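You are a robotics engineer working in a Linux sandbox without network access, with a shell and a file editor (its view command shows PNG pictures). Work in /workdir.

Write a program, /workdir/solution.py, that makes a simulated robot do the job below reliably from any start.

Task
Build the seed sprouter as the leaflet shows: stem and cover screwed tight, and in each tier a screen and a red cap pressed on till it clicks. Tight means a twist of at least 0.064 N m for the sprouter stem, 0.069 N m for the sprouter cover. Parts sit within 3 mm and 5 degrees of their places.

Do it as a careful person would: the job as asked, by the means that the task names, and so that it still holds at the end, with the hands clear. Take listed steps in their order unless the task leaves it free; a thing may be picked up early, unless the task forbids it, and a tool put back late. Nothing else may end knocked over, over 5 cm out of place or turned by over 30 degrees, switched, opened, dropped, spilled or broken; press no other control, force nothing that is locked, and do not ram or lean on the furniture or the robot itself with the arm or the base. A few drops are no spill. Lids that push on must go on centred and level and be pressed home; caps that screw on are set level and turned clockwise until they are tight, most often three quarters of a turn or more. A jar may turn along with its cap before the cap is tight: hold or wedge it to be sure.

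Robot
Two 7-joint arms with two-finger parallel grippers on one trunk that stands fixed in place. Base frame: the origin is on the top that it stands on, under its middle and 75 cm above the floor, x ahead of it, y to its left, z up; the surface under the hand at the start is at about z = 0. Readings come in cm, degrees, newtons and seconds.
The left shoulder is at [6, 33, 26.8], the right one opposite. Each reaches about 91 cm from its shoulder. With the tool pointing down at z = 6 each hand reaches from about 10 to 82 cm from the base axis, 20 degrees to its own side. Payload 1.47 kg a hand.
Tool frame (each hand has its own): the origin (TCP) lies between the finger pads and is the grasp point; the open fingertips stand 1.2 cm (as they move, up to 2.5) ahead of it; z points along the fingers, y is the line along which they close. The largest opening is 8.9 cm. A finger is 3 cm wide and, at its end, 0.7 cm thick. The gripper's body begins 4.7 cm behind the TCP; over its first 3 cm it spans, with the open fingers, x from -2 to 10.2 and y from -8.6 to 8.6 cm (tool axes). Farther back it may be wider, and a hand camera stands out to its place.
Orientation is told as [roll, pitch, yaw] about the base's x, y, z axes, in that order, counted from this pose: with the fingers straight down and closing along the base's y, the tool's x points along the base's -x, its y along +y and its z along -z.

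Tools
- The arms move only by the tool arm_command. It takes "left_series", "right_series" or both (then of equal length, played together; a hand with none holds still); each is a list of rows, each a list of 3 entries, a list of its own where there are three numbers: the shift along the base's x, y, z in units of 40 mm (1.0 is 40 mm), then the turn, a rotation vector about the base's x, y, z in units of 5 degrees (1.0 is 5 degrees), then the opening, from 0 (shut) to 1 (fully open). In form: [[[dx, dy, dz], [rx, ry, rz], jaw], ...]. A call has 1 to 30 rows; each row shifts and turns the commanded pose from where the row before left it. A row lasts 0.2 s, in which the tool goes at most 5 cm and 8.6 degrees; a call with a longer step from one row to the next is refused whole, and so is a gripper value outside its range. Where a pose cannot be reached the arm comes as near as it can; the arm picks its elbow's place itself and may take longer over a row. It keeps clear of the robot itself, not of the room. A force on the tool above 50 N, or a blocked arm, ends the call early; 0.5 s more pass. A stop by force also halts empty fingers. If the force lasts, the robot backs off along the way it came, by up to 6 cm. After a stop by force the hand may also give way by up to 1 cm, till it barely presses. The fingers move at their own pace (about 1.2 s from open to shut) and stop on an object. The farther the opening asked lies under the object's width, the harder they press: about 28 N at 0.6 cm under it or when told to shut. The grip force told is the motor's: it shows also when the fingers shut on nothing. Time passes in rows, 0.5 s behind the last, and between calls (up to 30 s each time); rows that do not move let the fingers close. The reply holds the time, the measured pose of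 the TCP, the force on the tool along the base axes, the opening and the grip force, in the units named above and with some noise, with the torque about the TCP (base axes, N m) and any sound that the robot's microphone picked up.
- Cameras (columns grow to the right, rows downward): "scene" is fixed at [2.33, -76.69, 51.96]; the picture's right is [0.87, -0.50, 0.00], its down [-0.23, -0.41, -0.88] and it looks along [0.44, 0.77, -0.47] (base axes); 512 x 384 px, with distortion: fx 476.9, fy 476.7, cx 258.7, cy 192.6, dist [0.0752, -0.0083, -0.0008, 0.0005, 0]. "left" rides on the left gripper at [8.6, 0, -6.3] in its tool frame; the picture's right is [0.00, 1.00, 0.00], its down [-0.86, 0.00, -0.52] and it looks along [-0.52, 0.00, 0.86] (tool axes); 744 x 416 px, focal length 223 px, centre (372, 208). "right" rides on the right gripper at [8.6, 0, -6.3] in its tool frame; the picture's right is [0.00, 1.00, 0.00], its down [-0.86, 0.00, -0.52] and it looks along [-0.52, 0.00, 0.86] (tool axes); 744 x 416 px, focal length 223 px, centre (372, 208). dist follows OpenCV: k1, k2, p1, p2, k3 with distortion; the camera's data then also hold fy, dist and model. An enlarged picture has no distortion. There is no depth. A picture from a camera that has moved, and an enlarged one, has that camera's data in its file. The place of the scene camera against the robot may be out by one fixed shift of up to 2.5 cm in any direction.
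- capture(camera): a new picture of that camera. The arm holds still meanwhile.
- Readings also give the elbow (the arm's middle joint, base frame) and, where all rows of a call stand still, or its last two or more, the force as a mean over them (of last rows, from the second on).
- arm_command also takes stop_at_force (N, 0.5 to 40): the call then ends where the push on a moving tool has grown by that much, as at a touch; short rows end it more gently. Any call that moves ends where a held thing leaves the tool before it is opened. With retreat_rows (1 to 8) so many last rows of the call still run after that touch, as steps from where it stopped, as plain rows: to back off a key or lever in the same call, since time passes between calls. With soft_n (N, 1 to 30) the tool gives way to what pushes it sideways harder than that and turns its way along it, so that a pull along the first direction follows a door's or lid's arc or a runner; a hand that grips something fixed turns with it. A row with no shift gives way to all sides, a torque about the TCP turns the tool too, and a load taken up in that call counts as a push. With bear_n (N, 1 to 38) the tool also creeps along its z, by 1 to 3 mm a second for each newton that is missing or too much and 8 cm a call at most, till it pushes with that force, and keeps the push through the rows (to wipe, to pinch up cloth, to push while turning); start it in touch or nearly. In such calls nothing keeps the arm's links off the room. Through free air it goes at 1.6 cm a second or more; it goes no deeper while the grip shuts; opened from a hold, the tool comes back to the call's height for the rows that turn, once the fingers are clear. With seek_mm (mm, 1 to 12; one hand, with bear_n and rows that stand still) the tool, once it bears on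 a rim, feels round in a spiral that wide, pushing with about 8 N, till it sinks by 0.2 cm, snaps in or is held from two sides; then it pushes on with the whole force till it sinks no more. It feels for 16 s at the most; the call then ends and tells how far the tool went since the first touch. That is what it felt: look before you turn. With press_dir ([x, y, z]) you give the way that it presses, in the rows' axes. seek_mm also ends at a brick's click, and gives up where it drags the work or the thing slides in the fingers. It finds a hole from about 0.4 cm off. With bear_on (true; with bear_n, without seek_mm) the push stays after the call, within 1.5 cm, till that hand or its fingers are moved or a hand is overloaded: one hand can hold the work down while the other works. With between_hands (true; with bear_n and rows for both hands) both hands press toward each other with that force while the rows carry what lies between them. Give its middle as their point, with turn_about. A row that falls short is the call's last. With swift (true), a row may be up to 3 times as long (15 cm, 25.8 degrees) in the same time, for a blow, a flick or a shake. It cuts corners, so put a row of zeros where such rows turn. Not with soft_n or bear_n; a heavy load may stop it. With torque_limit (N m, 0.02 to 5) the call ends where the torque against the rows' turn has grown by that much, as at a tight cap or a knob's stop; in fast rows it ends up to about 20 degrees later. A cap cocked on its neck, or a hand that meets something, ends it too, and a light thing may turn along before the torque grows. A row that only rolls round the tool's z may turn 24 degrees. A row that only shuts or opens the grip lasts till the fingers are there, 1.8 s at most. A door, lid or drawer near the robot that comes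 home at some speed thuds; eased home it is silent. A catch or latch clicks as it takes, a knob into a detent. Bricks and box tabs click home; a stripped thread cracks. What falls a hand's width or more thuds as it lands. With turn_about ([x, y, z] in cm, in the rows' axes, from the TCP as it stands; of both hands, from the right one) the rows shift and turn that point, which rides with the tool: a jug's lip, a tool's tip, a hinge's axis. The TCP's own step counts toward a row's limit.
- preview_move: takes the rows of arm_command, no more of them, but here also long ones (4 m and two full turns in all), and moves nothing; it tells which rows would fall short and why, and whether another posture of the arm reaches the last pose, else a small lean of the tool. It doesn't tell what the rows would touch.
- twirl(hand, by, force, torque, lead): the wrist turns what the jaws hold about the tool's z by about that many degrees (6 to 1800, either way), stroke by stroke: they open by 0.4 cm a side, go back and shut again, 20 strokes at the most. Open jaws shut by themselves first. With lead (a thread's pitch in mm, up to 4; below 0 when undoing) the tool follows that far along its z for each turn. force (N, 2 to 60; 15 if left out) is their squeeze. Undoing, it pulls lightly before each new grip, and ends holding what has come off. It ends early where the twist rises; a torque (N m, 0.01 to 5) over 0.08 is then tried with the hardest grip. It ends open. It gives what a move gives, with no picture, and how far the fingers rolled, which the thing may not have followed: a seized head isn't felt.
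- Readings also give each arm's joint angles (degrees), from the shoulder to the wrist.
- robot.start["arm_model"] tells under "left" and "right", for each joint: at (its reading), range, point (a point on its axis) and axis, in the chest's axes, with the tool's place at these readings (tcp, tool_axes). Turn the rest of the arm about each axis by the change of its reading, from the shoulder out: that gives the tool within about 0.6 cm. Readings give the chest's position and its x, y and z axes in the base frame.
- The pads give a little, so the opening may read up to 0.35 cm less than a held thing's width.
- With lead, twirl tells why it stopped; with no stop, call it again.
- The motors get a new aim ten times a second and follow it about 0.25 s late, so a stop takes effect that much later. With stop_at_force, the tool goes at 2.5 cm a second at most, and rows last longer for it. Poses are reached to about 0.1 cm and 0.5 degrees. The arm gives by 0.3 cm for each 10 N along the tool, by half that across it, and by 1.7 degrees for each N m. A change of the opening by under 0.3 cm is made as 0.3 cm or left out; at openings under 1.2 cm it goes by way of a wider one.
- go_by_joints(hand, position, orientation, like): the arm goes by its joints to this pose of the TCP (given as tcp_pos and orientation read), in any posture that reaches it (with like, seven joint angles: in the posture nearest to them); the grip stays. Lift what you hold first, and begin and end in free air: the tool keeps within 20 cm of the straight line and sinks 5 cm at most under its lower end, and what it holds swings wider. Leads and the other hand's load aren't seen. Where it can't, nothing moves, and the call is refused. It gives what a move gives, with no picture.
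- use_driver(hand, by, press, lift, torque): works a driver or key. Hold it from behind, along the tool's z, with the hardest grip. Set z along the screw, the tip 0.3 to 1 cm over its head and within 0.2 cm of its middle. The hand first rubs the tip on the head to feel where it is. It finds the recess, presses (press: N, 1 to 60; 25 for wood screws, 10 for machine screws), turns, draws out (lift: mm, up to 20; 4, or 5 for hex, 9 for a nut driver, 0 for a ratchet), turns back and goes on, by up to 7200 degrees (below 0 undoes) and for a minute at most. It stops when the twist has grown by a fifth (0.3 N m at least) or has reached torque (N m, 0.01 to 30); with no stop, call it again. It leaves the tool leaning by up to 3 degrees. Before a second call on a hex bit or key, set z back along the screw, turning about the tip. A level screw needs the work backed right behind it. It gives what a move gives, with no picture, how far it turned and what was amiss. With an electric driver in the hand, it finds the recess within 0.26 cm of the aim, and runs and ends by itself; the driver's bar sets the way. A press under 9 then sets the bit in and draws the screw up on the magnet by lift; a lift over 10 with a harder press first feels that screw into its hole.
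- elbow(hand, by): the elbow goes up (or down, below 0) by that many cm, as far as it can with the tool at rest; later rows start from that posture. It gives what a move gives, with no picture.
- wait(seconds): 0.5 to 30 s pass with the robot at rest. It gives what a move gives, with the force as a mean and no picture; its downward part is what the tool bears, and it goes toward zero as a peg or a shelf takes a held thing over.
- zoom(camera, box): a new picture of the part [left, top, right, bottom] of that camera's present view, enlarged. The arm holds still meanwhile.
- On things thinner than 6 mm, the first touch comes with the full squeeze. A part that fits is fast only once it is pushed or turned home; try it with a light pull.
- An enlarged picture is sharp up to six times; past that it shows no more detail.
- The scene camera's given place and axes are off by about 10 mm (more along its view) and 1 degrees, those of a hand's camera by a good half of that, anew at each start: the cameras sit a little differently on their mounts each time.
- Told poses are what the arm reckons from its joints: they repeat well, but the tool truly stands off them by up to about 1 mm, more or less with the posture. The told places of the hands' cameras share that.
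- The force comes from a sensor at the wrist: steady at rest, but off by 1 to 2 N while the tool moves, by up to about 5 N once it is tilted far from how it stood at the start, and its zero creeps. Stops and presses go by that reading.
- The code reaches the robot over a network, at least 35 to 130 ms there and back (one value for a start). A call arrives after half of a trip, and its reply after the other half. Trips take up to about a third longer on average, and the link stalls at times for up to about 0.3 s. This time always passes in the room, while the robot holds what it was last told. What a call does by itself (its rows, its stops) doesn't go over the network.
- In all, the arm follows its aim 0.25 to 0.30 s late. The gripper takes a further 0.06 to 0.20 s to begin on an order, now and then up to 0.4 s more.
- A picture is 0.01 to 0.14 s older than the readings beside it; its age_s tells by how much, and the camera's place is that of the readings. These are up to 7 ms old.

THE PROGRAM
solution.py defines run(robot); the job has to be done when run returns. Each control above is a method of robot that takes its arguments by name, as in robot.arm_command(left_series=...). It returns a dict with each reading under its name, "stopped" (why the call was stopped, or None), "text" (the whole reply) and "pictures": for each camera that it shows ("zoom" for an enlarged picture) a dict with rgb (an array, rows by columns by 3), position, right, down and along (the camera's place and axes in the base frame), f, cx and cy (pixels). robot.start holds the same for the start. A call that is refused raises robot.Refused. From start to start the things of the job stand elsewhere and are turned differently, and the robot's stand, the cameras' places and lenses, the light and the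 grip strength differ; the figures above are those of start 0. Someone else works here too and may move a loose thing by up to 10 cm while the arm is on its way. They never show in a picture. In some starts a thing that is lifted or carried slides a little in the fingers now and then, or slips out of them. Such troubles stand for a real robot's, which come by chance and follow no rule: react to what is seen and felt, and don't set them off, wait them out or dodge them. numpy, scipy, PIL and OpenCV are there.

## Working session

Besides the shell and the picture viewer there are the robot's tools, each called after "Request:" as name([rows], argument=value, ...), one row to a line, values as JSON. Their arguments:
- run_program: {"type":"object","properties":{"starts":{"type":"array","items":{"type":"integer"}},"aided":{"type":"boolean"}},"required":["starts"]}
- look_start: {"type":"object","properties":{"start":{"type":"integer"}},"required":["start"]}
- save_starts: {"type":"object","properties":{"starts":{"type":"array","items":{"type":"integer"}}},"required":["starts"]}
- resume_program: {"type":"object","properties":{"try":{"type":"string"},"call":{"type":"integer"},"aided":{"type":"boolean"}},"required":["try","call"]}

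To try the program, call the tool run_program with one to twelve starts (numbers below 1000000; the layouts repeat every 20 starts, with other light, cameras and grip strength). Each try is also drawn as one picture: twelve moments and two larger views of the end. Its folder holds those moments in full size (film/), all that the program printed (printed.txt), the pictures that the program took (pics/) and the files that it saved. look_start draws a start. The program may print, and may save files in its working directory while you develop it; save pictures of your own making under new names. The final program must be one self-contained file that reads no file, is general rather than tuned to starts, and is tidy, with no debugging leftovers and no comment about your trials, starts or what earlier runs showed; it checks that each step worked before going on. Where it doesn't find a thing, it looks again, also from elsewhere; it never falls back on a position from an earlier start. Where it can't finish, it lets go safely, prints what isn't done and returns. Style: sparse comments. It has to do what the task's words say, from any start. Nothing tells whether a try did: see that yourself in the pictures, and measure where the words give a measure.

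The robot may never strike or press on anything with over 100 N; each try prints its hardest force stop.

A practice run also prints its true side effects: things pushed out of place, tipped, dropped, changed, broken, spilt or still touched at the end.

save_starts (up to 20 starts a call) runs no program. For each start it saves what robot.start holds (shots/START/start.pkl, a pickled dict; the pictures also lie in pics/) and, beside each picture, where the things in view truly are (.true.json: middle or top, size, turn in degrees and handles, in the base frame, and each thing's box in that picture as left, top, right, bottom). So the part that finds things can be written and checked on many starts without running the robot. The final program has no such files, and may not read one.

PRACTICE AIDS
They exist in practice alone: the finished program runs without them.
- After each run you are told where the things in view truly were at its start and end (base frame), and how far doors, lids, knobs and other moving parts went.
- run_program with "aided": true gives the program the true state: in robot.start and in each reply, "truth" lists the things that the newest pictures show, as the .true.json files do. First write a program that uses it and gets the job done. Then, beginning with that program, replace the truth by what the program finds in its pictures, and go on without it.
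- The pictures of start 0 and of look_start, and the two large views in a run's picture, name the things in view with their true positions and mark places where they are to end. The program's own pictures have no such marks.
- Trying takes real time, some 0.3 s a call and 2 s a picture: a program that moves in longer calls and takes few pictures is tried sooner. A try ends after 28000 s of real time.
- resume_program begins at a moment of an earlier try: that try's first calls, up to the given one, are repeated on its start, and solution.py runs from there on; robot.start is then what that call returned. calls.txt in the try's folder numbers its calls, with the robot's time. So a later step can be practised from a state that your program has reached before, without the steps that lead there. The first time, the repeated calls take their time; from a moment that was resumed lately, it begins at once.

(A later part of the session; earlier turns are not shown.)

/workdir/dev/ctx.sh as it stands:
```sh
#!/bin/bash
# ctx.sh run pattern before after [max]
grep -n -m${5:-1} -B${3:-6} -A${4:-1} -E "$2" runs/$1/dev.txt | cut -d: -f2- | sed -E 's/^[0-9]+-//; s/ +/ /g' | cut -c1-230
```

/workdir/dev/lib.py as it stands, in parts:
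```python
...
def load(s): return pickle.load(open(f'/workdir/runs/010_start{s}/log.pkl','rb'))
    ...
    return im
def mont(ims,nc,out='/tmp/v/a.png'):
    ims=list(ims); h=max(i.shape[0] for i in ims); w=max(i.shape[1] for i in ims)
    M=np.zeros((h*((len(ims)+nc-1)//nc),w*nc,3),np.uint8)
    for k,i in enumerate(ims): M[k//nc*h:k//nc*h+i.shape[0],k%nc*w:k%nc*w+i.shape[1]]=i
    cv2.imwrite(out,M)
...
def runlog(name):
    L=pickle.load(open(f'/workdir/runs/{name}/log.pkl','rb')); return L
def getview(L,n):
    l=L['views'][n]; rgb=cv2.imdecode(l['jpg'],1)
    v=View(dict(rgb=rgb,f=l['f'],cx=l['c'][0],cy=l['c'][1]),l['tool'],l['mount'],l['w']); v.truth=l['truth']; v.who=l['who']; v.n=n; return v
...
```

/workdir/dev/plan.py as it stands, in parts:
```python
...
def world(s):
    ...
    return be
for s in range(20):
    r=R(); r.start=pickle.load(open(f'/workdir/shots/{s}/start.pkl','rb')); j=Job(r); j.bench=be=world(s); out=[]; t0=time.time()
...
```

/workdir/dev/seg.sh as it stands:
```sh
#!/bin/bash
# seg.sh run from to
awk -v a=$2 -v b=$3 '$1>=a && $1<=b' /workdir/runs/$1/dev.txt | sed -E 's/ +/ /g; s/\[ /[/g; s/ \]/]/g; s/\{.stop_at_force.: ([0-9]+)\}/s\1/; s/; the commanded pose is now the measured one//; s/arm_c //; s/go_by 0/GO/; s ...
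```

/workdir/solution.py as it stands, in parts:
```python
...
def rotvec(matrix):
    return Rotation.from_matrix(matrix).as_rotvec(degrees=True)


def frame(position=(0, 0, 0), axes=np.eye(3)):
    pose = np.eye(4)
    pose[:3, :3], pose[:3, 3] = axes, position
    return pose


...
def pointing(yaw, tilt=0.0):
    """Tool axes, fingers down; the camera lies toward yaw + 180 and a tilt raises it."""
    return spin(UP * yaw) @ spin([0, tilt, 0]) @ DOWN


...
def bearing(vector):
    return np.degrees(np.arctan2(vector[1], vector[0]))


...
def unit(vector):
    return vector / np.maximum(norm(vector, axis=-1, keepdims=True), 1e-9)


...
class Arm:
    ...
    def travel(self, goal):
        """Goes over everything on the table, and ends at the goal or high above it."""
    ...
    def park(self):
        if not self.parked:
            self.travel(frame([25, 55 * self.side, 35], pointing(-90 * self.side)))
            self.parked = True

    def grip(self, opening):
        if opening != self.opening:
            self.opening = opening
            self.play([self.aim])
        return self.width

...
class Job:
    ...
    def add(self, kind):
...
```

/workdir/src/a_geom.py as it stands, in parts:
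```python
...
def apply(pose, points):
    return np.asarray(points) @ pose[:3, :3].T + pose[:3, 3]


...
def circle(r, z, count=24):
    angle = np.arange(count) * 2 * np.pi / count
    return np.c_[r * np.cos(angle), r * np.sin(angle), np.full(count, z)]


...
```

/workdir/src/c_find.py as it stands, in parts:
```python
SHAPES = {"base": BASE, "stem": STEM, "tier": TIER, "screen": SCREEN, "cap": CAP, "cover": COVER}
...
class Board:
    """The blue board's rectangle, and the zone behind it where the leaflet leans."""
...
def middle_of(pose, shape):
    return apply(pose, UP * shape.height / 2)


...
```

```bash
cd /workdir && grep -n -E "push_cap|snap|== add" runs/015_start14/dev.txt | cut -c1-60; dev/seg.sh 015_start14 150 222 "TOUCH|snap|push_cap|FIT|s[0-9]+ " 150; grep -h -i "force" runs/015_start14/calls.txt | head
```

```text
36:  35   64.5 == add stem
69:  63  207.0 == add tier
103:  89  266.0 == add screen
138: 115  322.5 == add cap
188: 160  424.8 == push_cap
202: 172  456.2 == push_cap
216: 184  486.9 == push_cap
230: 196  518.0 == push_cap
244: 208  548.8 == push_cap
251: 215  571.7   l arm_c 18 {'stop_at_force': 40} [32.01 -0
258: 220  579.9 == add tier
291: 245  636.0 == add screen
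327: 272  695.4 == add cap
376: 316  794.8 == push_cap
383: 323  816.7   r arm_c 18 {'stop_at_force': 40} [32.   -0
390: 328  824.6 == add tier
424: 354  879.8 == add screen
458: 379  935.8 == add cap
498: 416 1022.0   l arm_c 12 {'stop_at_force': 20} [32.01 -0
506: 422 1030.6 == add cover
 150 404.7 FIT 31 in_hand cap v [36] m 0.84 d [0.09 -0.01 -0.22] turn 0.4 err [0.08 -0.03 0.04] true [31.4, 0.0, 8.8] yaw -1.0 tilt 0
 152 411.8 l 29 s6 [31.78 -0.06 8.5] [-0.1 -0.6 0.1] F [-0.5 -0.2 0.7] w 1.6 >> TOUCH24
 153 413.6 l 9 s13 [31.81 -0.11 8.5] [-0.2 -0.6 0.1] F [-0.3 -0.3 0.6] w 1.6 >> TOUCH6
 154 415.8 l 12 s20 [31.81 -0.11 8.49] [-0.2 -0.6 0.1] F [-0.4 -0.6 0.6] w 1.6 >> TOUCH8
 160 424.8 FIT 32 on_stack cap v [37] m 0.91 d [-0.01 -0.03 0.17] turn 0.2 err [0.05 -0.03 -0.06] true [31.4, -0.1, 5.7] yaw -1.0 tilt 0
 160 424.8 == push_cap
 163 435.9 l 8 s7 [31.86 -0.1 10.62] [0.1 0.1 0.1] F [-0.6 -0.7 0.4] w 0.0
 164 439.1 l 18 s5 [31.9 -0.17 9.16] [0.1 0.1 0.1] F [-0.7 0. 1.2] w 0.0 >> TOUCH13
 165 441.6 l 12 s20 [31.89 -0.18 9.16] [0.1 0.1 0.1] F [-0.3 -0.7 2.3] w 0.0 >> TOUCH9
 166 444.6 l 15 s30 [31.89 -0.21 9.15] [0.1 0.1 0.] F [-1.1 0.7 4.4] w 0.0 >> TOUCH12
 167 448.1 l 18 s40 [31.98 -0.34 9.17] [0. 0.5 0.] F [-1.5 1.5 5.7] w 0.0 >> TOUCH14
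 172 456.2 FIT 33 on_stack cap v [38] m 0.91 d [0.03 -0.07 0.16] turn 0.3 err [-0.01 -0.07 -0.07] true [31.5, -0.1, 5.7] yaw 2.0 tilt 0
 172 456.2 == push_cap
 175 466.9 l 8 s7 [31.86 -0.15 10.64] [0.1 0.1 -0.1] F [-0.3 -0.5 0.3] w 0.0
 176 469.9 l 18 s5 [31.86 -0.14 9.16] [0.1 0.1 -0.1] F [-0.7 -0.2 0.9] w 0.0 >> TOUCH12
 177 472.2 l 12 s20 [31.95 -0.25 9.16] [0. 0.3 -0.1] F [-0.7 -0.1 2.] w 0.0 >> TOUCH8
 178 475.3 l 15 s30 [31.97 -0.27 9.16] [-0.3 0.4 -0.2] F [-0.8 -0.4 3.7] w 0.0 >> TOUCH12
 179 478.7 l 18 s40 [32.03 -0.42 9.18] [-0.1 0.1 0.1] F [-1.8 1.3 5.8] w 0.0 >> TOUCH14
 184 486.9 FIT 34 on_stack cap v [39] m 0.92 d [0.01 -0.11 0.2] turn 0.2 err [-0.03 -0.01 -0.03] true [31.5, -0.2, 5.7] yaw 5.0 tilt 0
 184 486.9 == push_cap
 187 497.5 l 8 s7 [31.83 -0.18 10.7] [-0.1 0.1 0.2] F [-0.6 -0.4 0.2] w 0.0
 188 500.8 l 18 s5 [31.91 -0.21 9.17] [-0.1 0.1 0.2] F [-0.5 -0.2 1.3] w 0.0 >> TOUCH14
 189 503.3 l 12 s20 [31.93 -0.26 9.16] [-0.1 0.2 0.1] F [-1.6 1. 3.2] w 0.0 >> TOUCH9
 190 506.3 l 15 s30 [31.93 -0.31 9.16] [-0.4 0.3 0.1] F [-1. -0.6 3.9] w 0.0 >> TOUCH12
 191 509.8 l 18 s40 [32.04 -0.5 9.16] [-0.2 0.4 0.] F [-1.8 1.1 5.3] w 0.0 >> TOUCH14
 196 518.0 FIT 35 on_stack cap v [40] m 0.92 d [0.06 -0.16 0.14] turn 0.2 err [0.02 -0.05 -0.09] true [31.5, -0.2, 5.7] yaw 9.0 tilt 0
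 196 518.0 == push_cap
 199 528.6 l 8 s7 [31.92 -0.22 10.63] [-0.1 -0.1 0.1] F [-0.4 -0.3 -0.1] w 0.0
 200 531.5 l 18 s5 [31.91 -0.23 9.17] [-0.1 -0.1 0.1] F [-0.6 -0.3 0.7] w 0.0 >> TOUCH11
 201 533.8 l 12 s20 [31.98 -0.37 9.16] [-0.1 0. 0.1] F [-1. 0. 2.6] w 0.0 >> TOUCH8
 202 537.0 l 15 s30 [32. -0.39 9.15] [-0.4 0. 0.1] F [-1. 0.2 3.4] w 0.0 >> TOUCH13
 203 540.5 l 18 s40 [32.07 -0.52 9.16] [-0.3 0.2 0.1] F [-1.7 1.2 5.4] w 0.0 >> TOUCH15
 208 548.8 FIT 36 on_stack cap v [41] m 0.92 d [0.08 -0.2 0.11] turn 0.3 err [0.04 0. -0.12] true [31.5, -0.3, 5.7] yaw 16.0 tilt 0
 208 548.8 == push_cap
 211 559.4 l 8 s7 [31.96 -0.27 10.57] [0.1 0.2 0.1] F [-0.4 -0.2 0.1] w 0.0
 212 562.4 l 18 s5 [31.98 -0.34 9.19] [0.1 0.2 0.1] F [-0.9 -0.4 0.7] w 0.0 >> TOUCH12
 213 564.8 l 12 s20 [32. -0.37 9.19] [0. 0.1 0.1] F [-0.2 -0.5 1.8] w 0.0 >> TOUCH9
 214 568.1 l 15 s30 [32.01 -0.42 9.17] [-0.2 0.3 0.2] F [-0.7 0.1 3.5] w 0.0 >> TOUCH12
 215 571.7 l 18 s40 [32.01 -0.38 9.06] [-0.2 0.3 0.2] F [-0.9 0.3 3.5] w 0.0 >> heard: snap | TOUCH15
 220 579.9 FIT 37 on_stack cap v [42] m 0.93 d [0.07 -0.21 0.05] turn 0.2 err [0.03 -0.01 0.02] true [31.5, -0.3, 5.5] yaw 18.0 tilt 0
 222 582.8 FIT 38 inspect tier v [43] m 0.78 d [-0.1 -0.01 0.] turn 1.0 err [0. -0.01 -0.1] true [32.0, 31.9, 2.4] yaw 51.0 tilt 0
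```

```bash
cd /workdir && echo "== 2"; dev/seg.sh 015_start2 110 121 . 170;  dev/seg.sh 015_start2 371 380 . 170; dev/seg.sh 015_start2 421 429 . 170; echo "== 0"; dev/ctx.sh 015_start0 "TROUBLE" 8 0 1 | cut -c1-170
```

```text
== 2
 110 303.5 FIT 24 on_stack screen v [32] m 0.51 d [0.06 0.08 -0.11] turn 2.0 err [-1. 18.97 2.99] true [36.2, -19.0, 2.0] yaw -110.0 tilt 0
 110 303.5 FIT 25 on_stack screen v [32] m 0.47 d [0.06 0.08 -1.36] turn 0.7 err [-1.02 18.95 3.05] true [36.2, -19.0, 2.0] yaw -110.0 tilt 0
 110 303.5 == add cap
 111 306.3 r GO [19.08 3.78 22.95] [0.3 22.1 -120.] F [0.8 -0.7 -0.1] w 8.88
 113 307.7 r 4 [27.84 -1.28 22.99] [-0.1 22. -120.] F [0.5 -0.5 0.] w 8.88
 114 307.7 -> locate_cap v [33, 34] lean 90 dir 50.0 err [0.02 0.08 -0.12] true [23.6, 1.7, 0.8] yaw 50.0 tilt 90
 114 307.7 == pick left cap
 115 312.8 r GO [24.96 -55.01 34.96] [-0.1 -0.1 89.9] F [-0.2 0.3 0.5] w 8.88
 116 315.9 l GO [22.55 0.48 23.] [-0.2 0. 50.] F [-0.5 0.2 0.1] w 8.88
 117 317.6 l 1 [22.59 0.53 22.99] [-0.2 0. 50.1] F [-0.5 0.1 -0.1] w 2.73
 118 325.4 l 10 s7 [22.57 0.55 5.5] [-0.1 0. 50.1] F [-0.3 0.1 0.] w 2.73
 119 325.4 FIT 26 pick cap v [35] m 0.59 d [0.11 -0.01 0.01] turn 0.3 err [0.14 0.07 -0.12] true [23.6, 1.7, 0.8] yaw 50.0 tilt 90
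 120 326.5 l 2 [22.68 0.51 5.53] [-0.2 0. 49.6] F [-0.3 0.1 0.1] w 2.73
 121 329.3 l 12 s7 [22.73 0.52 3.39] [-0.3 0.1 49.7] F [-1. 0.7 1.9] w 2.73 >> TOUCH11
 121 329.3 TROUBLE pick the left hand met something on its way
 121 329.3 == clear_hands
 371 868.9 r GO [19.23 -32.76 22.98] [0.2 22.3 -60.] F [1.3 -1.4 0.] w 8.88
 373 870.3 r 4 [27.89 -27.7 23.] [0. 22. -59.9] F [1.1 -1.4 0.1] w 8.88
 374 870.3 -> locate_cap v [82, 83] lean 90 dir 163.4 err [-0.04 -0.17 -0.42] true [23.2, -29.9, 0.8] yaw 164.0 tilt 90
 374 870.3 == pick right cap
 375 875.2 r GO [22.86 -29.7 23.06] [0.2 -15.1 163.3] F [0.7 -1. 0.2] w 8.88
 376 876.8 r 1 [22.87 -29.7 23.06] [0.1 -15.1 163.3] F [0.7 -1. 0.2] w 2.73
 377 884.5 r 10 s7 [22.83 -29.64 5.67] [0.1 -15.1 163.5] F [0.6 -1.1 0.3] w 2.73
 378 884.5 FIT 63 pick cap v [84] m 0.60 d [-0.17 0.17 0.12] turn 0.3 err [-0.21 -0. -0.3] true [23.2, -29.9, 0.8] yaw 164.0 tilt 90
 379 885.7 r 2 [22.66 -29.49 5.75] [0.1 -15.1 163.5] F [0.7 -0.8 0.2] w 2.73
 380 888.8 r 12 s7 [22.66 -29.5 2.82] [0.1 -15.1 163.5] F [0.8 -0.7 0.3] w 2.73 >> TOUCH12
 380 888.8 TROUBLE pick the right hand met something on its way
 380 888.8 == clear_hands
 422 981.3 r 4 [26.32 -28.35 22.98] [-0.2 21.9 89.9] F [-1.4 0.3 0.8] w 8.88
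 423 981.3 -> locate_cap v [95, 96] lean 90 dir 89.9 err [0.14 -0.1 -0.19] true [31.8, -28.9, 1.7] yaw -3.0 tilt 89
 423 981.3 == pick right cap
 424 984.7 r GO [31.92 -30.63 22.99] [0. 0.1 89.9] F [0. -0.3 0.6] w 8.88
 425 986.5 r 1 [31.94 -30.64 22.99] [-0.1 0.2 89.9] F [0.1 -0.3 0.7] w 2.73
 426 993.9 r 10 s7 [31.88 -30.57 6.43] [-0.1 0.1 90.] F [0. -0.3 0.9] w 2.73
 427 993.9 FIT 66 pick cap v [97] m 0.57 d [-0.1 0.12 -0.1] turn 0.4 err [0.03 0.03 -0.29] true [31.8, -28.9, 1.7] yaw -3.0 tilt 89
 428 995.0 r 2 [31.82 -30.44 6.35] [-0.1 0.1 90.] F [-0.1 -0.6 0.9] w 2.73
 429 998.2 r 12 s7 [31.82 -30.46 3.42] [-0.1 0.1 90.1] F [0. 0.1 1.3] w 2.73 >> TOUCH12
 429 998.2 TROUBLE pick the right hand met something on its way
 429 998.2 == clear_hands
== 0
 136 363.3 r arm_c 1 [ 29.57 -16.94 22.97] [ -0.1 21.9 -90.2] F [-0.6 0.3 0.2] w 8.87
 138 364.8 r arm_c 4 [ 39.62 -16.93 22.94] [ -0.2 21.9 -90.2] F [-0.6 0.3 -0.1] w 8.87
 139 364.8 -> locate_cap v [34, 35] lean 90 dir 90.6 err [ 0.13 0.06 -0.05] true [34.1, -16.1, 1.7] yaw -2.0 tilt 89
 139 364.8 == pick right cap
 140 370.9 r go_by 0 [ 34.2 -17.64 23.02] [ 0. -0.1 90.7] F [-0.4 0.1 -0.1] w 8.87 q [ -4. -34. 28. 144. 16. 68. 103.]
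 141 372.6 r arm_c 1 [ 34.2 -17.64 23. ] [ 0.1 -0.1 90.7] F [-0.4 0.2 0.1] w 2.68
 7} [ 34.21 -17.59 6.53] [ 0.1 -0.1 90.7] F [-0.2 0.2 0.5] w 2.68
 143 380.0 FIT 29 pick cap v [36] m 0.13 d [-0.16 -0.11 -0.05] turn 4.0 err [ 5.44 -3.95 -0.1 ] true [28.7, -12.2, 1.7] yaw -93.0 tilt 90
 143 380.0 TROUBLE pick the cap is not where it was expected
```

```bash
cd /workdir && grep -h -E "> calibrate" runs/015_start{0,1,2,3,5,9,10,14,15,16,18}/dev.txt | sed -E 's/ +/ /g' | cut -c1-150; cat > /tmp/b.py <<'E'
exec(open('/workdir/dev/lib.py').read())
for r in sorted(glob.glob('/workdir/runs/015_*')):
    L=runlog(r.split('/')[-1]); M={}
    for l in L['views']: M[l['arm']]=l['mount']
    vs=[getview(L,n) for n in range(4)]
    for n,v in enumerate(vs): v.mount=M[L['views'][n]['arm']]
    b=Board(vs); bx=[t for l in L['views'][:5] for t in l['truth'] if t['name']=='sprouter base'][0]['centre']
    print(r[-8:],b.low-[bx[0]-10,-38],b.high-[bx[0]+20,38],bx)
E
python3 /tmp/b.py
```

```text
 22 38.0 -> calibrate n 6 mount [-0.55 0.05 -0.57] base [35.12 0. 0.91] misfit 0.59
 35 57.7 -> calibrate n 6 mount [ 0.05 -0.14 0.04] base [35.09 -0.04 0.86] misfit 0.43
 22 40.2 -> calibrate n 6 mount [-0.36 0.14 -0.57] base [35.02 -0. 0.87] misfit 0.82
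 35 61.4 -> calibrate n 6 mount [0.17 0.02 0.02] base [35. 0.06 0.96] misfit 0.96
 22 38.7 -> calibrate n 6 mount [ 0.05 0.17 -0.52] base [35.07 -0.04 0.66] misfit 1.33
 35 58.2 -> calibrate n 6 mount [ 0.48 0.26 -0.94] base [35.06 -0.04 0.95] misfit 0.88
 22 37.8 -> calibrate n 6 mount [ 0.06 -0.3 1.26] base [35.01 0.02 0.92] misfit 0.50
 35 57.9 -> calibrate n 6 mount [0.46 0.6 0.55] base [35.03 -0.02 0.88] misfit 0.73
 22 42.2 -> calibrate n 6 mount [-0.1 0.41 -1.2 ] base [35. -0. 0.89] misfit 0.66
 35 63.1 -> calibrate n 6 mount [-0.48 0. 0.45] base [35.01 0.03 0.89] misfit 0.49
 22 40.5 -> calibrate n 6 mount [0.17 0.1 0.62] base [35.06 -0.08 0.95] misfit 0.51
 35 61.6 -> calibrate n 6 mount [-0.21 0.22 -0.87] base [35.03 -0.02 0.85] misfit 1.67
 22 39.2 -> calibrate n 5 mount [-0.22 -0.25 -0.19] base [35.03 -0.06 0.93] misfit 0.70
 35 58.8 -> calibrate n 6 mount [-0.05 0.25 -1.42] base [35.05 0.01 0.92] misfit 0.52
 22 43.3 -> calibrate n 6 mount [0.03 0.28 0.2 ] base [34.95 -0.03 0.93] misfit 0.71
 35 64.5 -> calibrate n 6 mount [-0.3 -0.4 -0.45] base [35.06 -0.05 0.86] misfit 0.92
 22 43.7 -> calibrate n 6 mount [-0.6 -0.19 -0.79] base [34.97 0.1 0.93] misfit 1.25
 35 63.7 -> calibrate n 6 mount [-0. 0.11 -0.83] base [35.02 0.09 0.88] misfit 0.73
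 22 43.2 -> calibrate n 6 mount [-0.26 0.25 -0.14] base [34.96 0.05 0.89] misfit 0.78
 35 63.6 -> calibrate n 6 mount [-0.39 0.04 0.27] base [35.04 0.06 0.9 ] misfit 0.82
 22 42.6 -> calibrate n 6 mount [ 0.28 -0.49 0.15] base [35.03 -0.02 0.92] misfit 0.53
 35 64.0 -> calibrate n 6 mount [-0.16 0.04 0.13] base [35.07 -0.06 0.89] misfit 0.55
5_start0 [0.2   0.075] [-0.075 -0.2  ] [35.0, 0.0, 3.0]
5_start1 [0.2 0.2] [-0.325 -0.075] [35.0, 0.0, 3.0]
_start10 [0.325 0.075] [-0.2 -0.2] [35.0, 0.0, 3.0]
_start14 [0.2 0.2] [-0.075 -0.075] [35.0, 0.0, 3.0]
_start15 [0.2  0.45] [-0.2   -0.075] [35.0, 0.0, 3.0]
_start16 [0.325 0.325] [-0.2   -0.075] [35.0, 0.0, 3.0]
_start18 [0.2   0.075] [-0.2   -0.325] [35.0, 0.0, 3.0]
5_start2 [0.325 0.075] [-0.2 -0.2] [35.0, 0.0, 3.0]
_start24 [-0.55  0.7 ] [0.05 0.8 ] [30.0, 0.0, 3.0]
5_start3 [0.2 0.2] [-0.075 -0.2  ] [35.0, 0.0, 3.0]
5_start5 [0.2 0.2] [-0.2   -0.075] [35.0, 0.0, 3.0]
5_start9 [0.2   0.075] [-0.075 -0.075] [35.0, 0.0, 3.0]
```

```bash
cd /workdir && cat > /tmp/exp.py <<'E'

import pickle
def run(robot):
    job=Job(robot); l,r=job.arms; l.park()
    r.travel(frame([36,0,23],pointing(54)))
    out=[]
    def prev(poses):
        rows=[[((b-a)[:3,3]/4).tolist(),(rotvec(b[:3,:3]@a[:3,:3].T)/5).tolist(),0.4] for a,b in zip([r.aim]+poses,poses)]
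        try: return robot.preview_move(right_series=rows)
        except robot.Refused as e: return dict(text='REF '+str(e))
    first=True
    for name,a,b in (('other',(36,0),(6,33)),('other2',(36,20),(6,33)),('mid',(30,0),(0,0)),('own',(34,-15),(6,-33)),('own2',(36,-33),(6,-33))):
        az=bearing(np.subtract(a,(6,-33)))
        for roll in (-150,-110,-75,-40,0,40,75,110,150):
            for z,tilt in ((3,0),(4,24),(23,22),(23,-15)):
                R=pointing(az+roll+180,tilt)
                lead=[frame([*a,z],pointing(az+180+k,tilt)) for k in np.linspace(170,roll,4)[1:]]
                poses=lead+[frame([*(np.array(a)+(np.subtract(b,a))*t),z],R) for t in np.linspace(0,.8,27)[1:]]
                rep=prev(poses)
                if first: print({k:v for k,v in rep.items() if k!='pictures'}); first=False
                out.append((name,roll,z,tilt,poses,rep['text']))
    pickle.dump(out,open('prev.pkl','wb'))
E
cat src/*.py /tmp/exp.py > solution.py
```

```text
(no output)
```

Request:
run_program(starts=[0])

```text
start 0: the program ran to its end; ended at 21 s after 182 calls; force stops 0; side effects: none; picture: runs/016_start0/film.png
truly, at the start (base frame, cm): sprouter tier middle [47.5, 15.5, 2.4], turned -90.0 degrees; seed screen middle [42.0, -14.3, 2.0], turned -178.0 degrees; sprouter tier middle [51.2, 33.5, 2.4], turned 82.0 degrees; seed screen middle [48.5, -29.8, 2.0], turned -18.0 degrees; sprouter tier middle [27.8, 29.9, 2.4], turned -98.0 degrees; seed screen middle [21.5, -18.8, 1.6], turned 94.0 degrees; sprouter stem middle [49.5, 0.0, 6.0], turned -90.0 degrees; siphon cap middle [22.4, -30.2, 0.8], turned -172.0 degrees; siphon cap middle [23.9, -10.0, 0.8], turned 88.0 degrees; siphon cap middle [50.3, -7.7, 1.7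], turned -175.0 degrees; sprouter cover middle [32.5, 15.5, 2.5], turned -90.0 degrees; sprouter base middle [35.0, 0.0, 3.0], turned -90.0 degrees; sprouter work board middle [40.0, 0.0, 1.1], turned -90.0 degrees; orange t-shirt middle [73.6, 29.3, 3.2], its own corners (two of the hem, then the upper outer ends) [[75.0, 21.1, 0.2], [73.2, 27.9, 0.2], [83.9, 33.9, 0.1], [66.1, 23.6, 0.1]], the middle of its top edge [76.1, 37.0, 0.6], 19% lying open; sprouter leaflet middle [68.9, -4.2, 13.3], turned -93.0 degrees
truly, at the end (base frame, cm): sprouter tier middle [47.5, 15.5, 2.4], turned -90.0 degrees; seed screen middle [42.0, -14.3, 2.0], turned -178.0 degrees; sprouter tier middle [51.2, 33.5, 2.4], turned 82.0 degrees; seed screen middle [48.5, -29.8, 2.0], turned -18.0 degrees; sprouter tier middle [27.8, 29.9, 2.4], turned -98.0 degrees; seed screen middle [21.5, -18.8, 1.6], turned 94.0 degrees; sprouter stem middle [49.5, 0.0, 6.0], turned -90.0 degrees; siphon cap middle [22.4, -30.2, 0.8], turned -172.0 degrees; siphon cap middle [23.9, -10.0, 0.8], turned 88.0 degrees; siphon cap middle [50.3, -7.7, 1.7], turned -175.0 degrees; sprouter cover middle [32.5, 15.5, 2.5], turned -90.0 degrees; sprouter base middle [35.0, 0.0, 3.0], turned -90.0 degrees; sprouter work board middle [40.0, 0.0, 1.1], turned -90.0 degrees; sprouter leaflet middle [68.9, -4.2, 13.3], turned -93.0 degrees
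{'stopped': None, 'text': "right hand would fall short: row 1, 2, 23, 24, 25, 26, 27, 28, 29 (row 1: the arm would meet the robot's body; short by 12.4 cm and 77.0 degrees; no clear posture reaches the last pose from here)", 'right hand would fall short': "row 1, 2, 23, 24, 25, 26, 27, 28, 29 (row 1: the arm would meet the robot's body; short by 12.4 cm and 77.0 degrees; no clear posture reaches the last pose from here)"}
```

```bash
cd /workdir && cat > /tmp/p.py <<'E'
import re
exec(open('/workdir/dev/lib.py').read())
O=pickle.load(open('/workdir/runs/016_start0/prev.pkl','rb'))
import collections
print(collections.Counter(re.sub(r'[\d.]+','#',re.sub(r'row [\d, ]+ \(','(',o[5])) for o in O).most_common(12))
last=None
for name,roll,z,tilt,poses,t in O:
    m=re.search(r'row ([\d, ]+) \(',t); rows=[int(x) for x in m[1].split(',')] if m else []
    k=29
    while k in rows: k-=1
    p=poses[max(k-1,0)]; col=np.array([6,33]) if name.startswith('other') else np.array([6,-33]) if name.startswith('own') else np.zeros(2)
    cam=apply(p,[8.6,0,-6.3]); wr=apply(p,[0,0,-24.7])
    if (name,roll)!=last: print(f'\n{name:6s} {roll:4d}',end=''); last=name,roll
    why=re.search(r'\(row (\d+): (.*?);',t)
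    w=(why[1]+why[2].replace('the arm would meet','').replace(' the ','')[:5]) if why else ''
    print(f' | {k:2d} t{norm(p[:2,3]-col):3.0f} c{norm(cam[:2]-col):3.0f} w{norm(wr[:2]-col):3.0f} {w:7s}',end='')
E
python3 /tmp/p.py
```

```text
[("right hand would fall short: (row #: the arm would meet the robot's body; short by # cm and # degrees; no clear posture reaches the last pose from here)", 108), ('right hand would fall short: (row #: joint # at its end (# is at the shoulder); short by # cm and # degrees; no clear posture reaches the last pose from here)', 45), ("right hand would fall short: (row #: the arm would meet the robot's body; short by # cm and # degrees; another posture of the arm reaches the last pose)", 14), ("right hand would fall short: (row #: the arm would meet the robot's body; short by # cm and # degrees; no clear posture reaches the last pose from here; it does with the tool turned by [-#, #, #] degrees about the base axes)", 3), ("right hand would fall short: (row #: the arm would meet the robot's body; short by # cm and # degrees; no clear posture reaches the last pose from here; it does with the tool turned by [#, #, #] degrees about the base axes)", 2), ('right hand would fall short: (row #: joint # at its end (# is at the shoulder); short by # cm and # degrees; another posture of the arm reaches the last pose)', 2), ('right hand would fall short: (row #: joint #, # at its end (# is at the shoulder); short by # cm and # degrees; no clear posture reaches the last pose from here)', 2), ('right hand would fall short: (row #: joint # at its end (# is at the shoulder); short by # cm and # degrees; no clear posture reaches the last pose from here; it does with the tool turned by [#, #, #] degrees about the base axes)', 1), ("right hand would fall short: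 (row #: the arm would meet the robot's body; short by # cm and # degrees; no clear posture reaches the last pose from here; it does with the tool turned by [-#, #, -#] degrees about the base axes)", 1), ("right hand would fall short: (row #: the arm would meet the robot's body; short by # cm and # degrees; no clear posture reaches the last pose from here; it does with the tool turned by [#, #, -#] degrees about the base axes)", 1), ('right hand would fall short: (row #: joint #, # at its end (# is at the shoulder); short by # cm and # degrees; another posture of the arm reaches the last pose)', 1)]

other  -150 | 22 t 19 c 25 w 19 1robot  | 19 t 23 c 26 w 19 1robot  |  4 t 43 c 47 w 39 1joint  | 21 t 20 c 27 w 24 1robot 
other  -110 | 22 t 19 c 27 w 19 1robot  | 15 t 28 c 33 w 19 1robot  |  0 t 45 c 39 w 54 1joint  | 22 t 19 c 28 w 25 1robot 
other   -75 | 22 t 19 c 27 w 19 1robot  | 15 t 28 c 33 w 19 1robot  |  0 t 45 c 39 w 54 1joint  | 22 t 19 c 28 w 25 1robot 
other   -40 |  0 t 45 c 36 w 45 1robot  |  0 t 45 c 40 w 54 1robot  |  0 t 45 c 39 w 54 1joint  | 22 t 19 c 26 w 23 1robot 
other     0 |  0 t 45 c 37 w 45 1robot  |  0 t 45 c 40 w 54 1joint  |  0 t 45 c 40 w 53 1joint  |  0 t 45 c 36 w 39 1robot 
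other    40 |  0 t 45 c 39 w 45 1robot  |  0 t 45 c 41 w 52 1joint  |  1 t 45 c 41 w 52 2joint  |  0 t 45 c 38 w 40 1robot 
other    75 |  1 t 45 c 40 w 45 2robot  |  1 t 45 c 42 w 51 2joint  |  1 t 45 c 42 w 51 2joint  |  0 t 45 c 40 w 41 1robot 
other   110 |  1 t 45 c 42 w 45 2robot  |  2 t 45 c 41 w 52 3joint  |  2 t 45 c 41 w 52 3joint  |  1 t 45 c 41 w 42 2robot 
other   150 |  9 t 36 c 34 w 36 10robot | 10 t 35 c 33 w 40 11robot | 13 t 31 c 29 w 36 14joint |  6 t 40 c 37 w 38 7robot 
other2 -150 | 17 t 19 c 23 w 19 1robot  | 13 t 23 c 25 w 21 1robot  |  0 t 33 c 28 w 41 1joint  | 15 t 21 c 26 w 24 1robot 
other2 -110 | 17 t 19 c 27 w 19 1robot  |  9 t 27 c 32 w 18 1robot  | 16 t 20 c 25 w 12 1joint  | 19 t 17 c 26 w 23 1robot 
other2  -75 | 17 t 19 c 27 w 19 1robot  |  0 t 33 c 27 w 43 1robot  |  0 t 33 c 27 w 42 1joint  | 21 t 15 c 24 w 21 1robot 
other2  -40 | 18 t 18 c 25 w 18 1robot  |  0 t 33 c 27 w 43 1joint  |  0 t 33 c 27 w 42 1joint  |  0 t 33 c 23 w 26 1robot 
other2    0 |  0 t 33 c 25 w 33 1robot  |  0 t 33 c 28 w 42 1joint  |  0 t 33 c 27 w 42 1joint  |  0 t 33 c 23 w 27 1robot 
other2   40 |  0 t 33 c 26 w 33 1robot  |  0 t 33 c 28 w 42 1joint  |  0 t 33 c 28 w 41 1joint  |  0 t 33 c 25 w 27 1robot 
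other2   75 |  0 t 33 c 27 w 33 1robot  |  0 t 33 c 29 w 41 1joint  |  0 t 33 c 29 w 40 1joint  |  0 t 33 c 26 w 28 1robot 
other2  110 |  1 t 33 c 28 w 33 2joint  |  0 t 33 c 30 w 39 1joint  |  0 t 33 c 30 w 39 1joint  |  0 t 33 c 28 w 29 1robot 
other2  150 |  3 t 33 c 28 w 33 4robot  |  1 t 33 c 31 w 38 2joint  |  0 t 33 c 31 w 37 1joint  |  3 t 33 c 28 w 29 4robot 
mid    -150 | 23 t 12 c 14 w 12 1robot  | 23 t 12 c 12 w 16 1robot  | 29 t  6 c  8 w 12 1robot  | 29 t  6 c 11 w  8 1robot 
mid    -110 | 24 t 11 c 17 w 11 1robot  | 22 t 12 c 16 w 11 1robot  | 29 t  6 c 10 w  8 1robot  | 29 t  6 c 14 w 11 1robot 
mid     -75 | 27 t  8 c 16 w  8 1robot  | 23 t 12 c 17 w  4 1robot  | 29 t  6 c 11 w  4 1robot  | 29 t  6 c 16 w 12 1robot 
mid     -40 |  0 t 30 c 23 w 30 1robot  |  0 t 30 c 25 w 39 1robot  |  0 t 30 c 25 w 39 1robot  |  0 t 30 c 22 w 24 1robot 
mid       0 |  0 t 30 c 22 w 30 1robot  |  0 t 30 c 25 w 40 1robot  |  0 t 30 c 25 w 39 1robot  |  0 t 30 c 20 w 24 1robot 
mid      40 |  0 t 30 c 21 w 30 1robot  |  0 t 30 c 25 w 40 1robot  |  1 t 30 c 24 w 39 2joint  |  0 t 30 c 20 w 24 1robot 
mid      75 |  1 t 30 c 22 w 30 2robot  |  1 t 30 c 25 w 40 2robot  |  1 t 30 c 25 w 39 2robot  |  0 t 30 c 20 w 24 1robot 
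mid     110 |  1 t 30 c 22 w 30 2robot  |  2 t 30 c 25 w 40 3robot  |  2 t 30 c 24 w 39 3joint  |  1 t 30 c 21 w 24 2robot 
mid     150 | 19 t 15 c  8 w 15 20joint | 19 t 15 c 11 w 25 20robot | 18 t 16 c 11 w 25 19robot | 23 t 12 c  5 w  6 24joint
own    -150 | 15 t 21 c 14 w 21 1robot  | 22 t 14 c 10 w 23 1robot  | 26 t 10 c  6 w 18 1robot  | 19 t 17 c 10 w 12 1robot 
own    -110 | 17 t 19 c 18 w 19 1robot  | 22 t 14 c 13 w 20 1robot  |  0 t 33 c 35 w 32 1joint  | 21 t 15 c 15 w 14 1robot 
own     -75 | 17 t 19 c 23 w 19 1robot  | 19 t 17 c 19 w 17 1robot  |  0 t 33 c 34 w 34 1robot  | 22 t 14 c 19 w 17 1robot 
own     -40 | 18 t 18 c 25 w 18 1robot  |  0 t 33 c 33 w 36 1robot  |  0 t 33 c 33 w 36 1robot  | 25 t 11 c 19 w 16 1robot 
own       0 |  0 t 33 c 31 w 33 1robot  |  0 t 33 c 32 w 38 1joint  |  1 t 33 c 31 w 38 2robot  |  0 t 33 c 31 w 31 1robot 
own      40 |  0 t 33 c 29 w 33 1joint  |  1 t 33 c 30 w 40 2joint  |  1 t 33 c 30 w 40 2robot  |  0 t 33 c 28 w 30 1robot 
own      75 |  1 t 33 c 27 w 33 2joint  |  1 t 33 c 30 w 41 2joint  |  2 t 33 c 32 w 37 3robot  |  0 t 33 c 27 w 29 1robot 
own     110 |  2 t 33 c 29 w 33 3joint  |  2 t 33 c 30 w 40 3joint  | 15 t 21 c 20 w 26 16robot |  1 t 33 c 25 w 28 2robot 
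own     150 |  7 t 29 c 22 w 29 8robot  | 19 t 17 c 13 w 26 20robot | 26 t 10 c  6 w 18 24robot | 13 t 23 c 15 w 18 14robot
own2   -150 | 14 t 20 c 13 w 20 1robot  | 21 t 13 c  9 w 23 1robot  | 25 t 10 c  6 w 18 1robot  | 17 t 17 c 10 w 12 1robot 
own2   -110 | 16 t 18 c 17 w 18 1robot  | 20 t 14 c 13 w 20 1joint  | 22 t 12 c 12 w 18 1robot  | 19 t 15 c 15 w 14 1robot 
own2    -75 | 16 t 18 c 22 w 18 1robot  |  0 t 30 c 31 w 31 1joint  | 19 t 15 c 18 w 16 1robot  | 21 t 13 c 19 w 16 1robot 
own2    -40 | 16 t 18 c 25 w 18 1robot  |  0 t 30 c 30 w 33 1joint  |  1 t 30 c 30 w 33 2robot  | 24 t 11 c 19 w 16 1robot 
own2      0 |  0 t 30 c 28 w 30 1robot  |  1 t 30 c 28 w 35 2joint  |  1 t 30 c 28 w 35 2robot  |  0 t 30 c 28 w 28 1robot 
own2     40 |  0 t 30 c 26 w 30 1joint  |  1 t 30 c 27 w 37 2joint  |  1 t 30 c 27 w 36 2robot  |  0 t 30 c 25 w 27 1robot 
own2     75 |  1 t 30 c 24 w 30 2joint  |  1 t 30 c 26 w 38 2joint  |  2 t 30 c 29 w 34 3robot  |  0 t 30 c 24 w 26 1robot 
own2    110 |  2 t 30 c 25 w 30 3joint  | 11 t 23 c 21 w 28 3joint  | 13 t 21 c 20 w 25 14robot |  1 t 30 c 22 w 25 2robot 
own2    150 |  4 t 29 c 22 w 29 5robot  | 20 t 14 c 10 w 24 18robot | 25 t 10 c  6 w 18 23robot | 10 t 24 c 16 w 18 11robot
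```

```bash
cd /workdir && cat > /tmp/l.py <<'E'
src=open('/workdir/dev/plan.py').read().split('for s in range(20):')[0]
exec(src)
im=np.full((620,1000,3),255,np.uint8); P=lambda p:(int(500-p[1]*10),int(620-p[0]*10))
col=dict(stem=(0,0,0),tier=(255,100,0),screen=(0,160,0),cap=(0,0,255),cover=(0,200,200))
for y in(-33,33): cv2.circle(im,P((6,y)),70,(99,99,99),-1); cv2.circle(im,P((6,y)),190,(99,99,99),1)
for bx in(30,35): cv2.rectangle(im,P((bx-10,-38)),P((bx+20,38)),(150,150,150),1)
for s in range(20):
    be=world(s)
    for k,v in be.parts.items():
        for p in v:
            m=middle_of(p,SHAPES[k]); cv2.circle(im,P(m),4,col[k],-1); cv2.putText(im,str(s),P(m),0,.35,col[k],1)
    print(s,be.base[0,3],{k:len(v) for k,v in be.parts.items()}) if sum(map(len,be.parts.values()))!=11 else 0
cv2.imwrite('/tmp/v/a.png',im)
E
python3 /tmp/l.py
```

```text
3 35.0 {'stem': 1, 'tier': 2, 'screen': 3, 'cap': 3, 'cover': 1}
```

View /tmp/v/a.png

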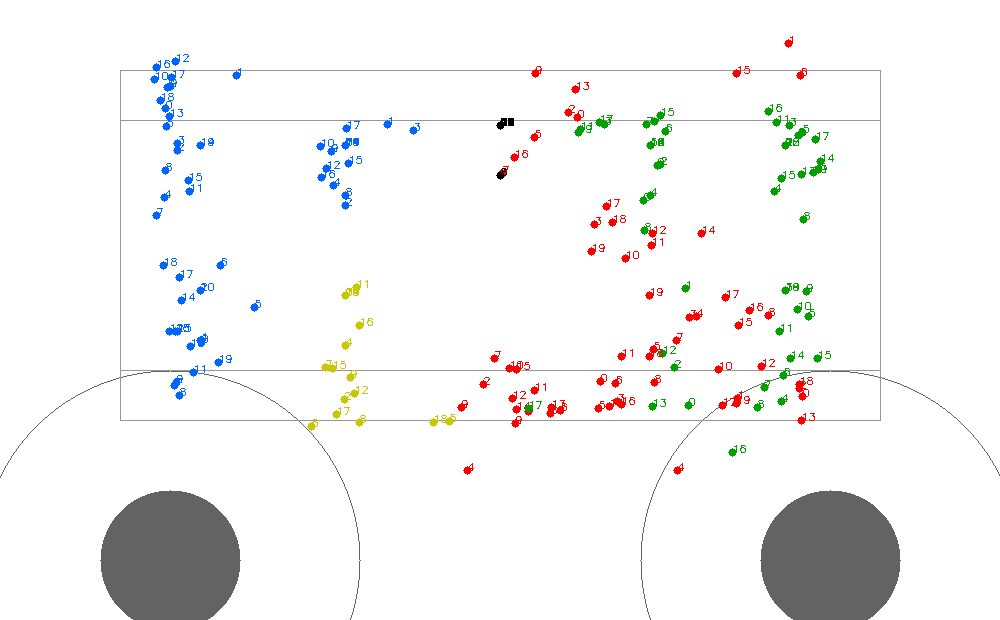

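```bash
cd /workdir && cat > /tmp/exp.py <<'E'

import pickle
def run(robot):
    job=Job(robot); l,r=job.arms; l.park(); r.grip(3)
    out=[]
    def prev(poses):
        rows=[[((b-a)[:3,3]/4).tolist(),(rotvec(b[:3,:3]@a[:3,:3].T)/5).tolist(),3/8.9] for a,b in zip([r.aim]+poses,poses)]
        try: return robot.preview_move(right_series=rows)['text']
        except robot.Refused as e: return 'REF '+str(e)
    for name,a,b,rolls in (('own',(31,-15),(6,-33),(-150,-125,-100,-60,0,60,100,125,150)),('mid',(32,0),(2,0),(150,110,60,0,-60,-110,-150)),('other',(35,12),(6,33),(-140,-90,-45,0,45,90,140))):
        for roll in rolls:
            for tilt in (-15,0,24):
                d=unit(np.subtract(b,a)*1.); az=bearing(np.add(a,d*10)-(6,-33)); R=pointing(az+roll+180,tilt)
                try: r.travel(frame([*a,23],R))
                except Trouble as t: out.append((name,roll,23,tilt,None,str(t))); continue
                for z in (3.3,13,23):
                    poses=[frame([*a,k],R) for k in np.linspace(23,z,4)[1:]]+[frame([*(a+d*t),z],R) for t in range(1,28)]
                    out.append((name,roll,z,tilt,poses,prev(poses)))
    pickle.dump(out,open('prev.pkl','wb'))
E
cat src/*.py /tmp/exp.py > solution.py
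```

```text
(no output)
```

Request:
run_program(starts=[0])

```text
start 0: the program ran to its end; ended at 125 s after 278 calls; force stops 0; side effects: none; picture: runs/017_start0/film.png
truly, at the start (base frame, cm): sprouter tier middle [47.5, 15.5, 2.4], turned -90.0 degrees; seed screen middle [42.0, -14.3, 2.0], turned -178.0 degrees; sprouter tier middle [51.2, 33.5, 2.4], turned 82.0 degrees; seed screen middle [48.5, -29.8, 2.0], turned -18.0 degrees; sprouter tier middle [27.8, 29.9, 2.4], turned -98.0 degrees; seed screen middle [21.5, -18.8, 1.6], turned 94.0 degrees; sprouter stem middle [49.5, 0.0, 6.0], turned -90.0 degrees; siphon cap middle [22.4, -30.2, 0.8], turned -172.0 degrees; siphon cap middle [23.9, -10.0, 0.8], turned 88.0 degrees; siphon cap middle [50.3, -7.7, 1.7], turned -175.0 degrees; sprouter cover middle [32.5, 15.5, 2.5], turned -90.0 degrees; sprouter base middle [35.0, 0.0, 3.0], turned -90.0 degrees; sprouter work board middle [40.0, 0.0, 1.1], turned -90.0 degrees; orange t-shirt middle [73.6, 29.3, 3.2], its own corners (two of the hem, then the upper outer ends) [[75.0, 21.1, 0.2], [73.2, 27.9, 0.2], [83.9, 33.9, 0.1], [66.1, 23.6, 0.1]], the middle of its top edge [76.1, 37.0, 0.6], 19% lying open; sprouter leaflet middle [68.9, -4.2, 13.3], turned -93.0 degrees
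truly, at the end (base frame, cm): sprouter tier middle [47.5, 15.5, 2.4], turned -90.0 degrees; seed screen middle [42.0, -14.3, 2.0], turned -178.0 degrees; sprouter tier middle [51.2, 33.5, 2.4], turned 82.0 degrees; seed screen middle [48.5, -29.8, 2.0], turned -18.0 degrees; sprouter tier middle [27.8, 29.9, 2.4], turned -98.0 degrees; seed screen middle [21.5, -18.8, 1.6], turned 94.0 degrees; sprouter stem middle [49.5, 0.0, 6.0], turned -90.0 degrees; siphon cap middle [22.4, -30.2, 0.8], turned -172.0 degrees; siphon cap middle [23.9, -10.0, 0.8], turned 88.0 degrees; siphon cap middle [50.3, -7.7, 1.7], turned -175.0 degrees; sprouter cover middle [32.5, 15.5, 2.5], turned -90.0 degrees; sprouter base middle [35.0, 0.0, 3.0], turned -90.0 degrees; sprouter work board middle [40.0, 0.0, 1.1], turned -90.0 degrees; sprouter leaflet middle [68.9, -4.2, 13.3], turned -93.0 degrees
```

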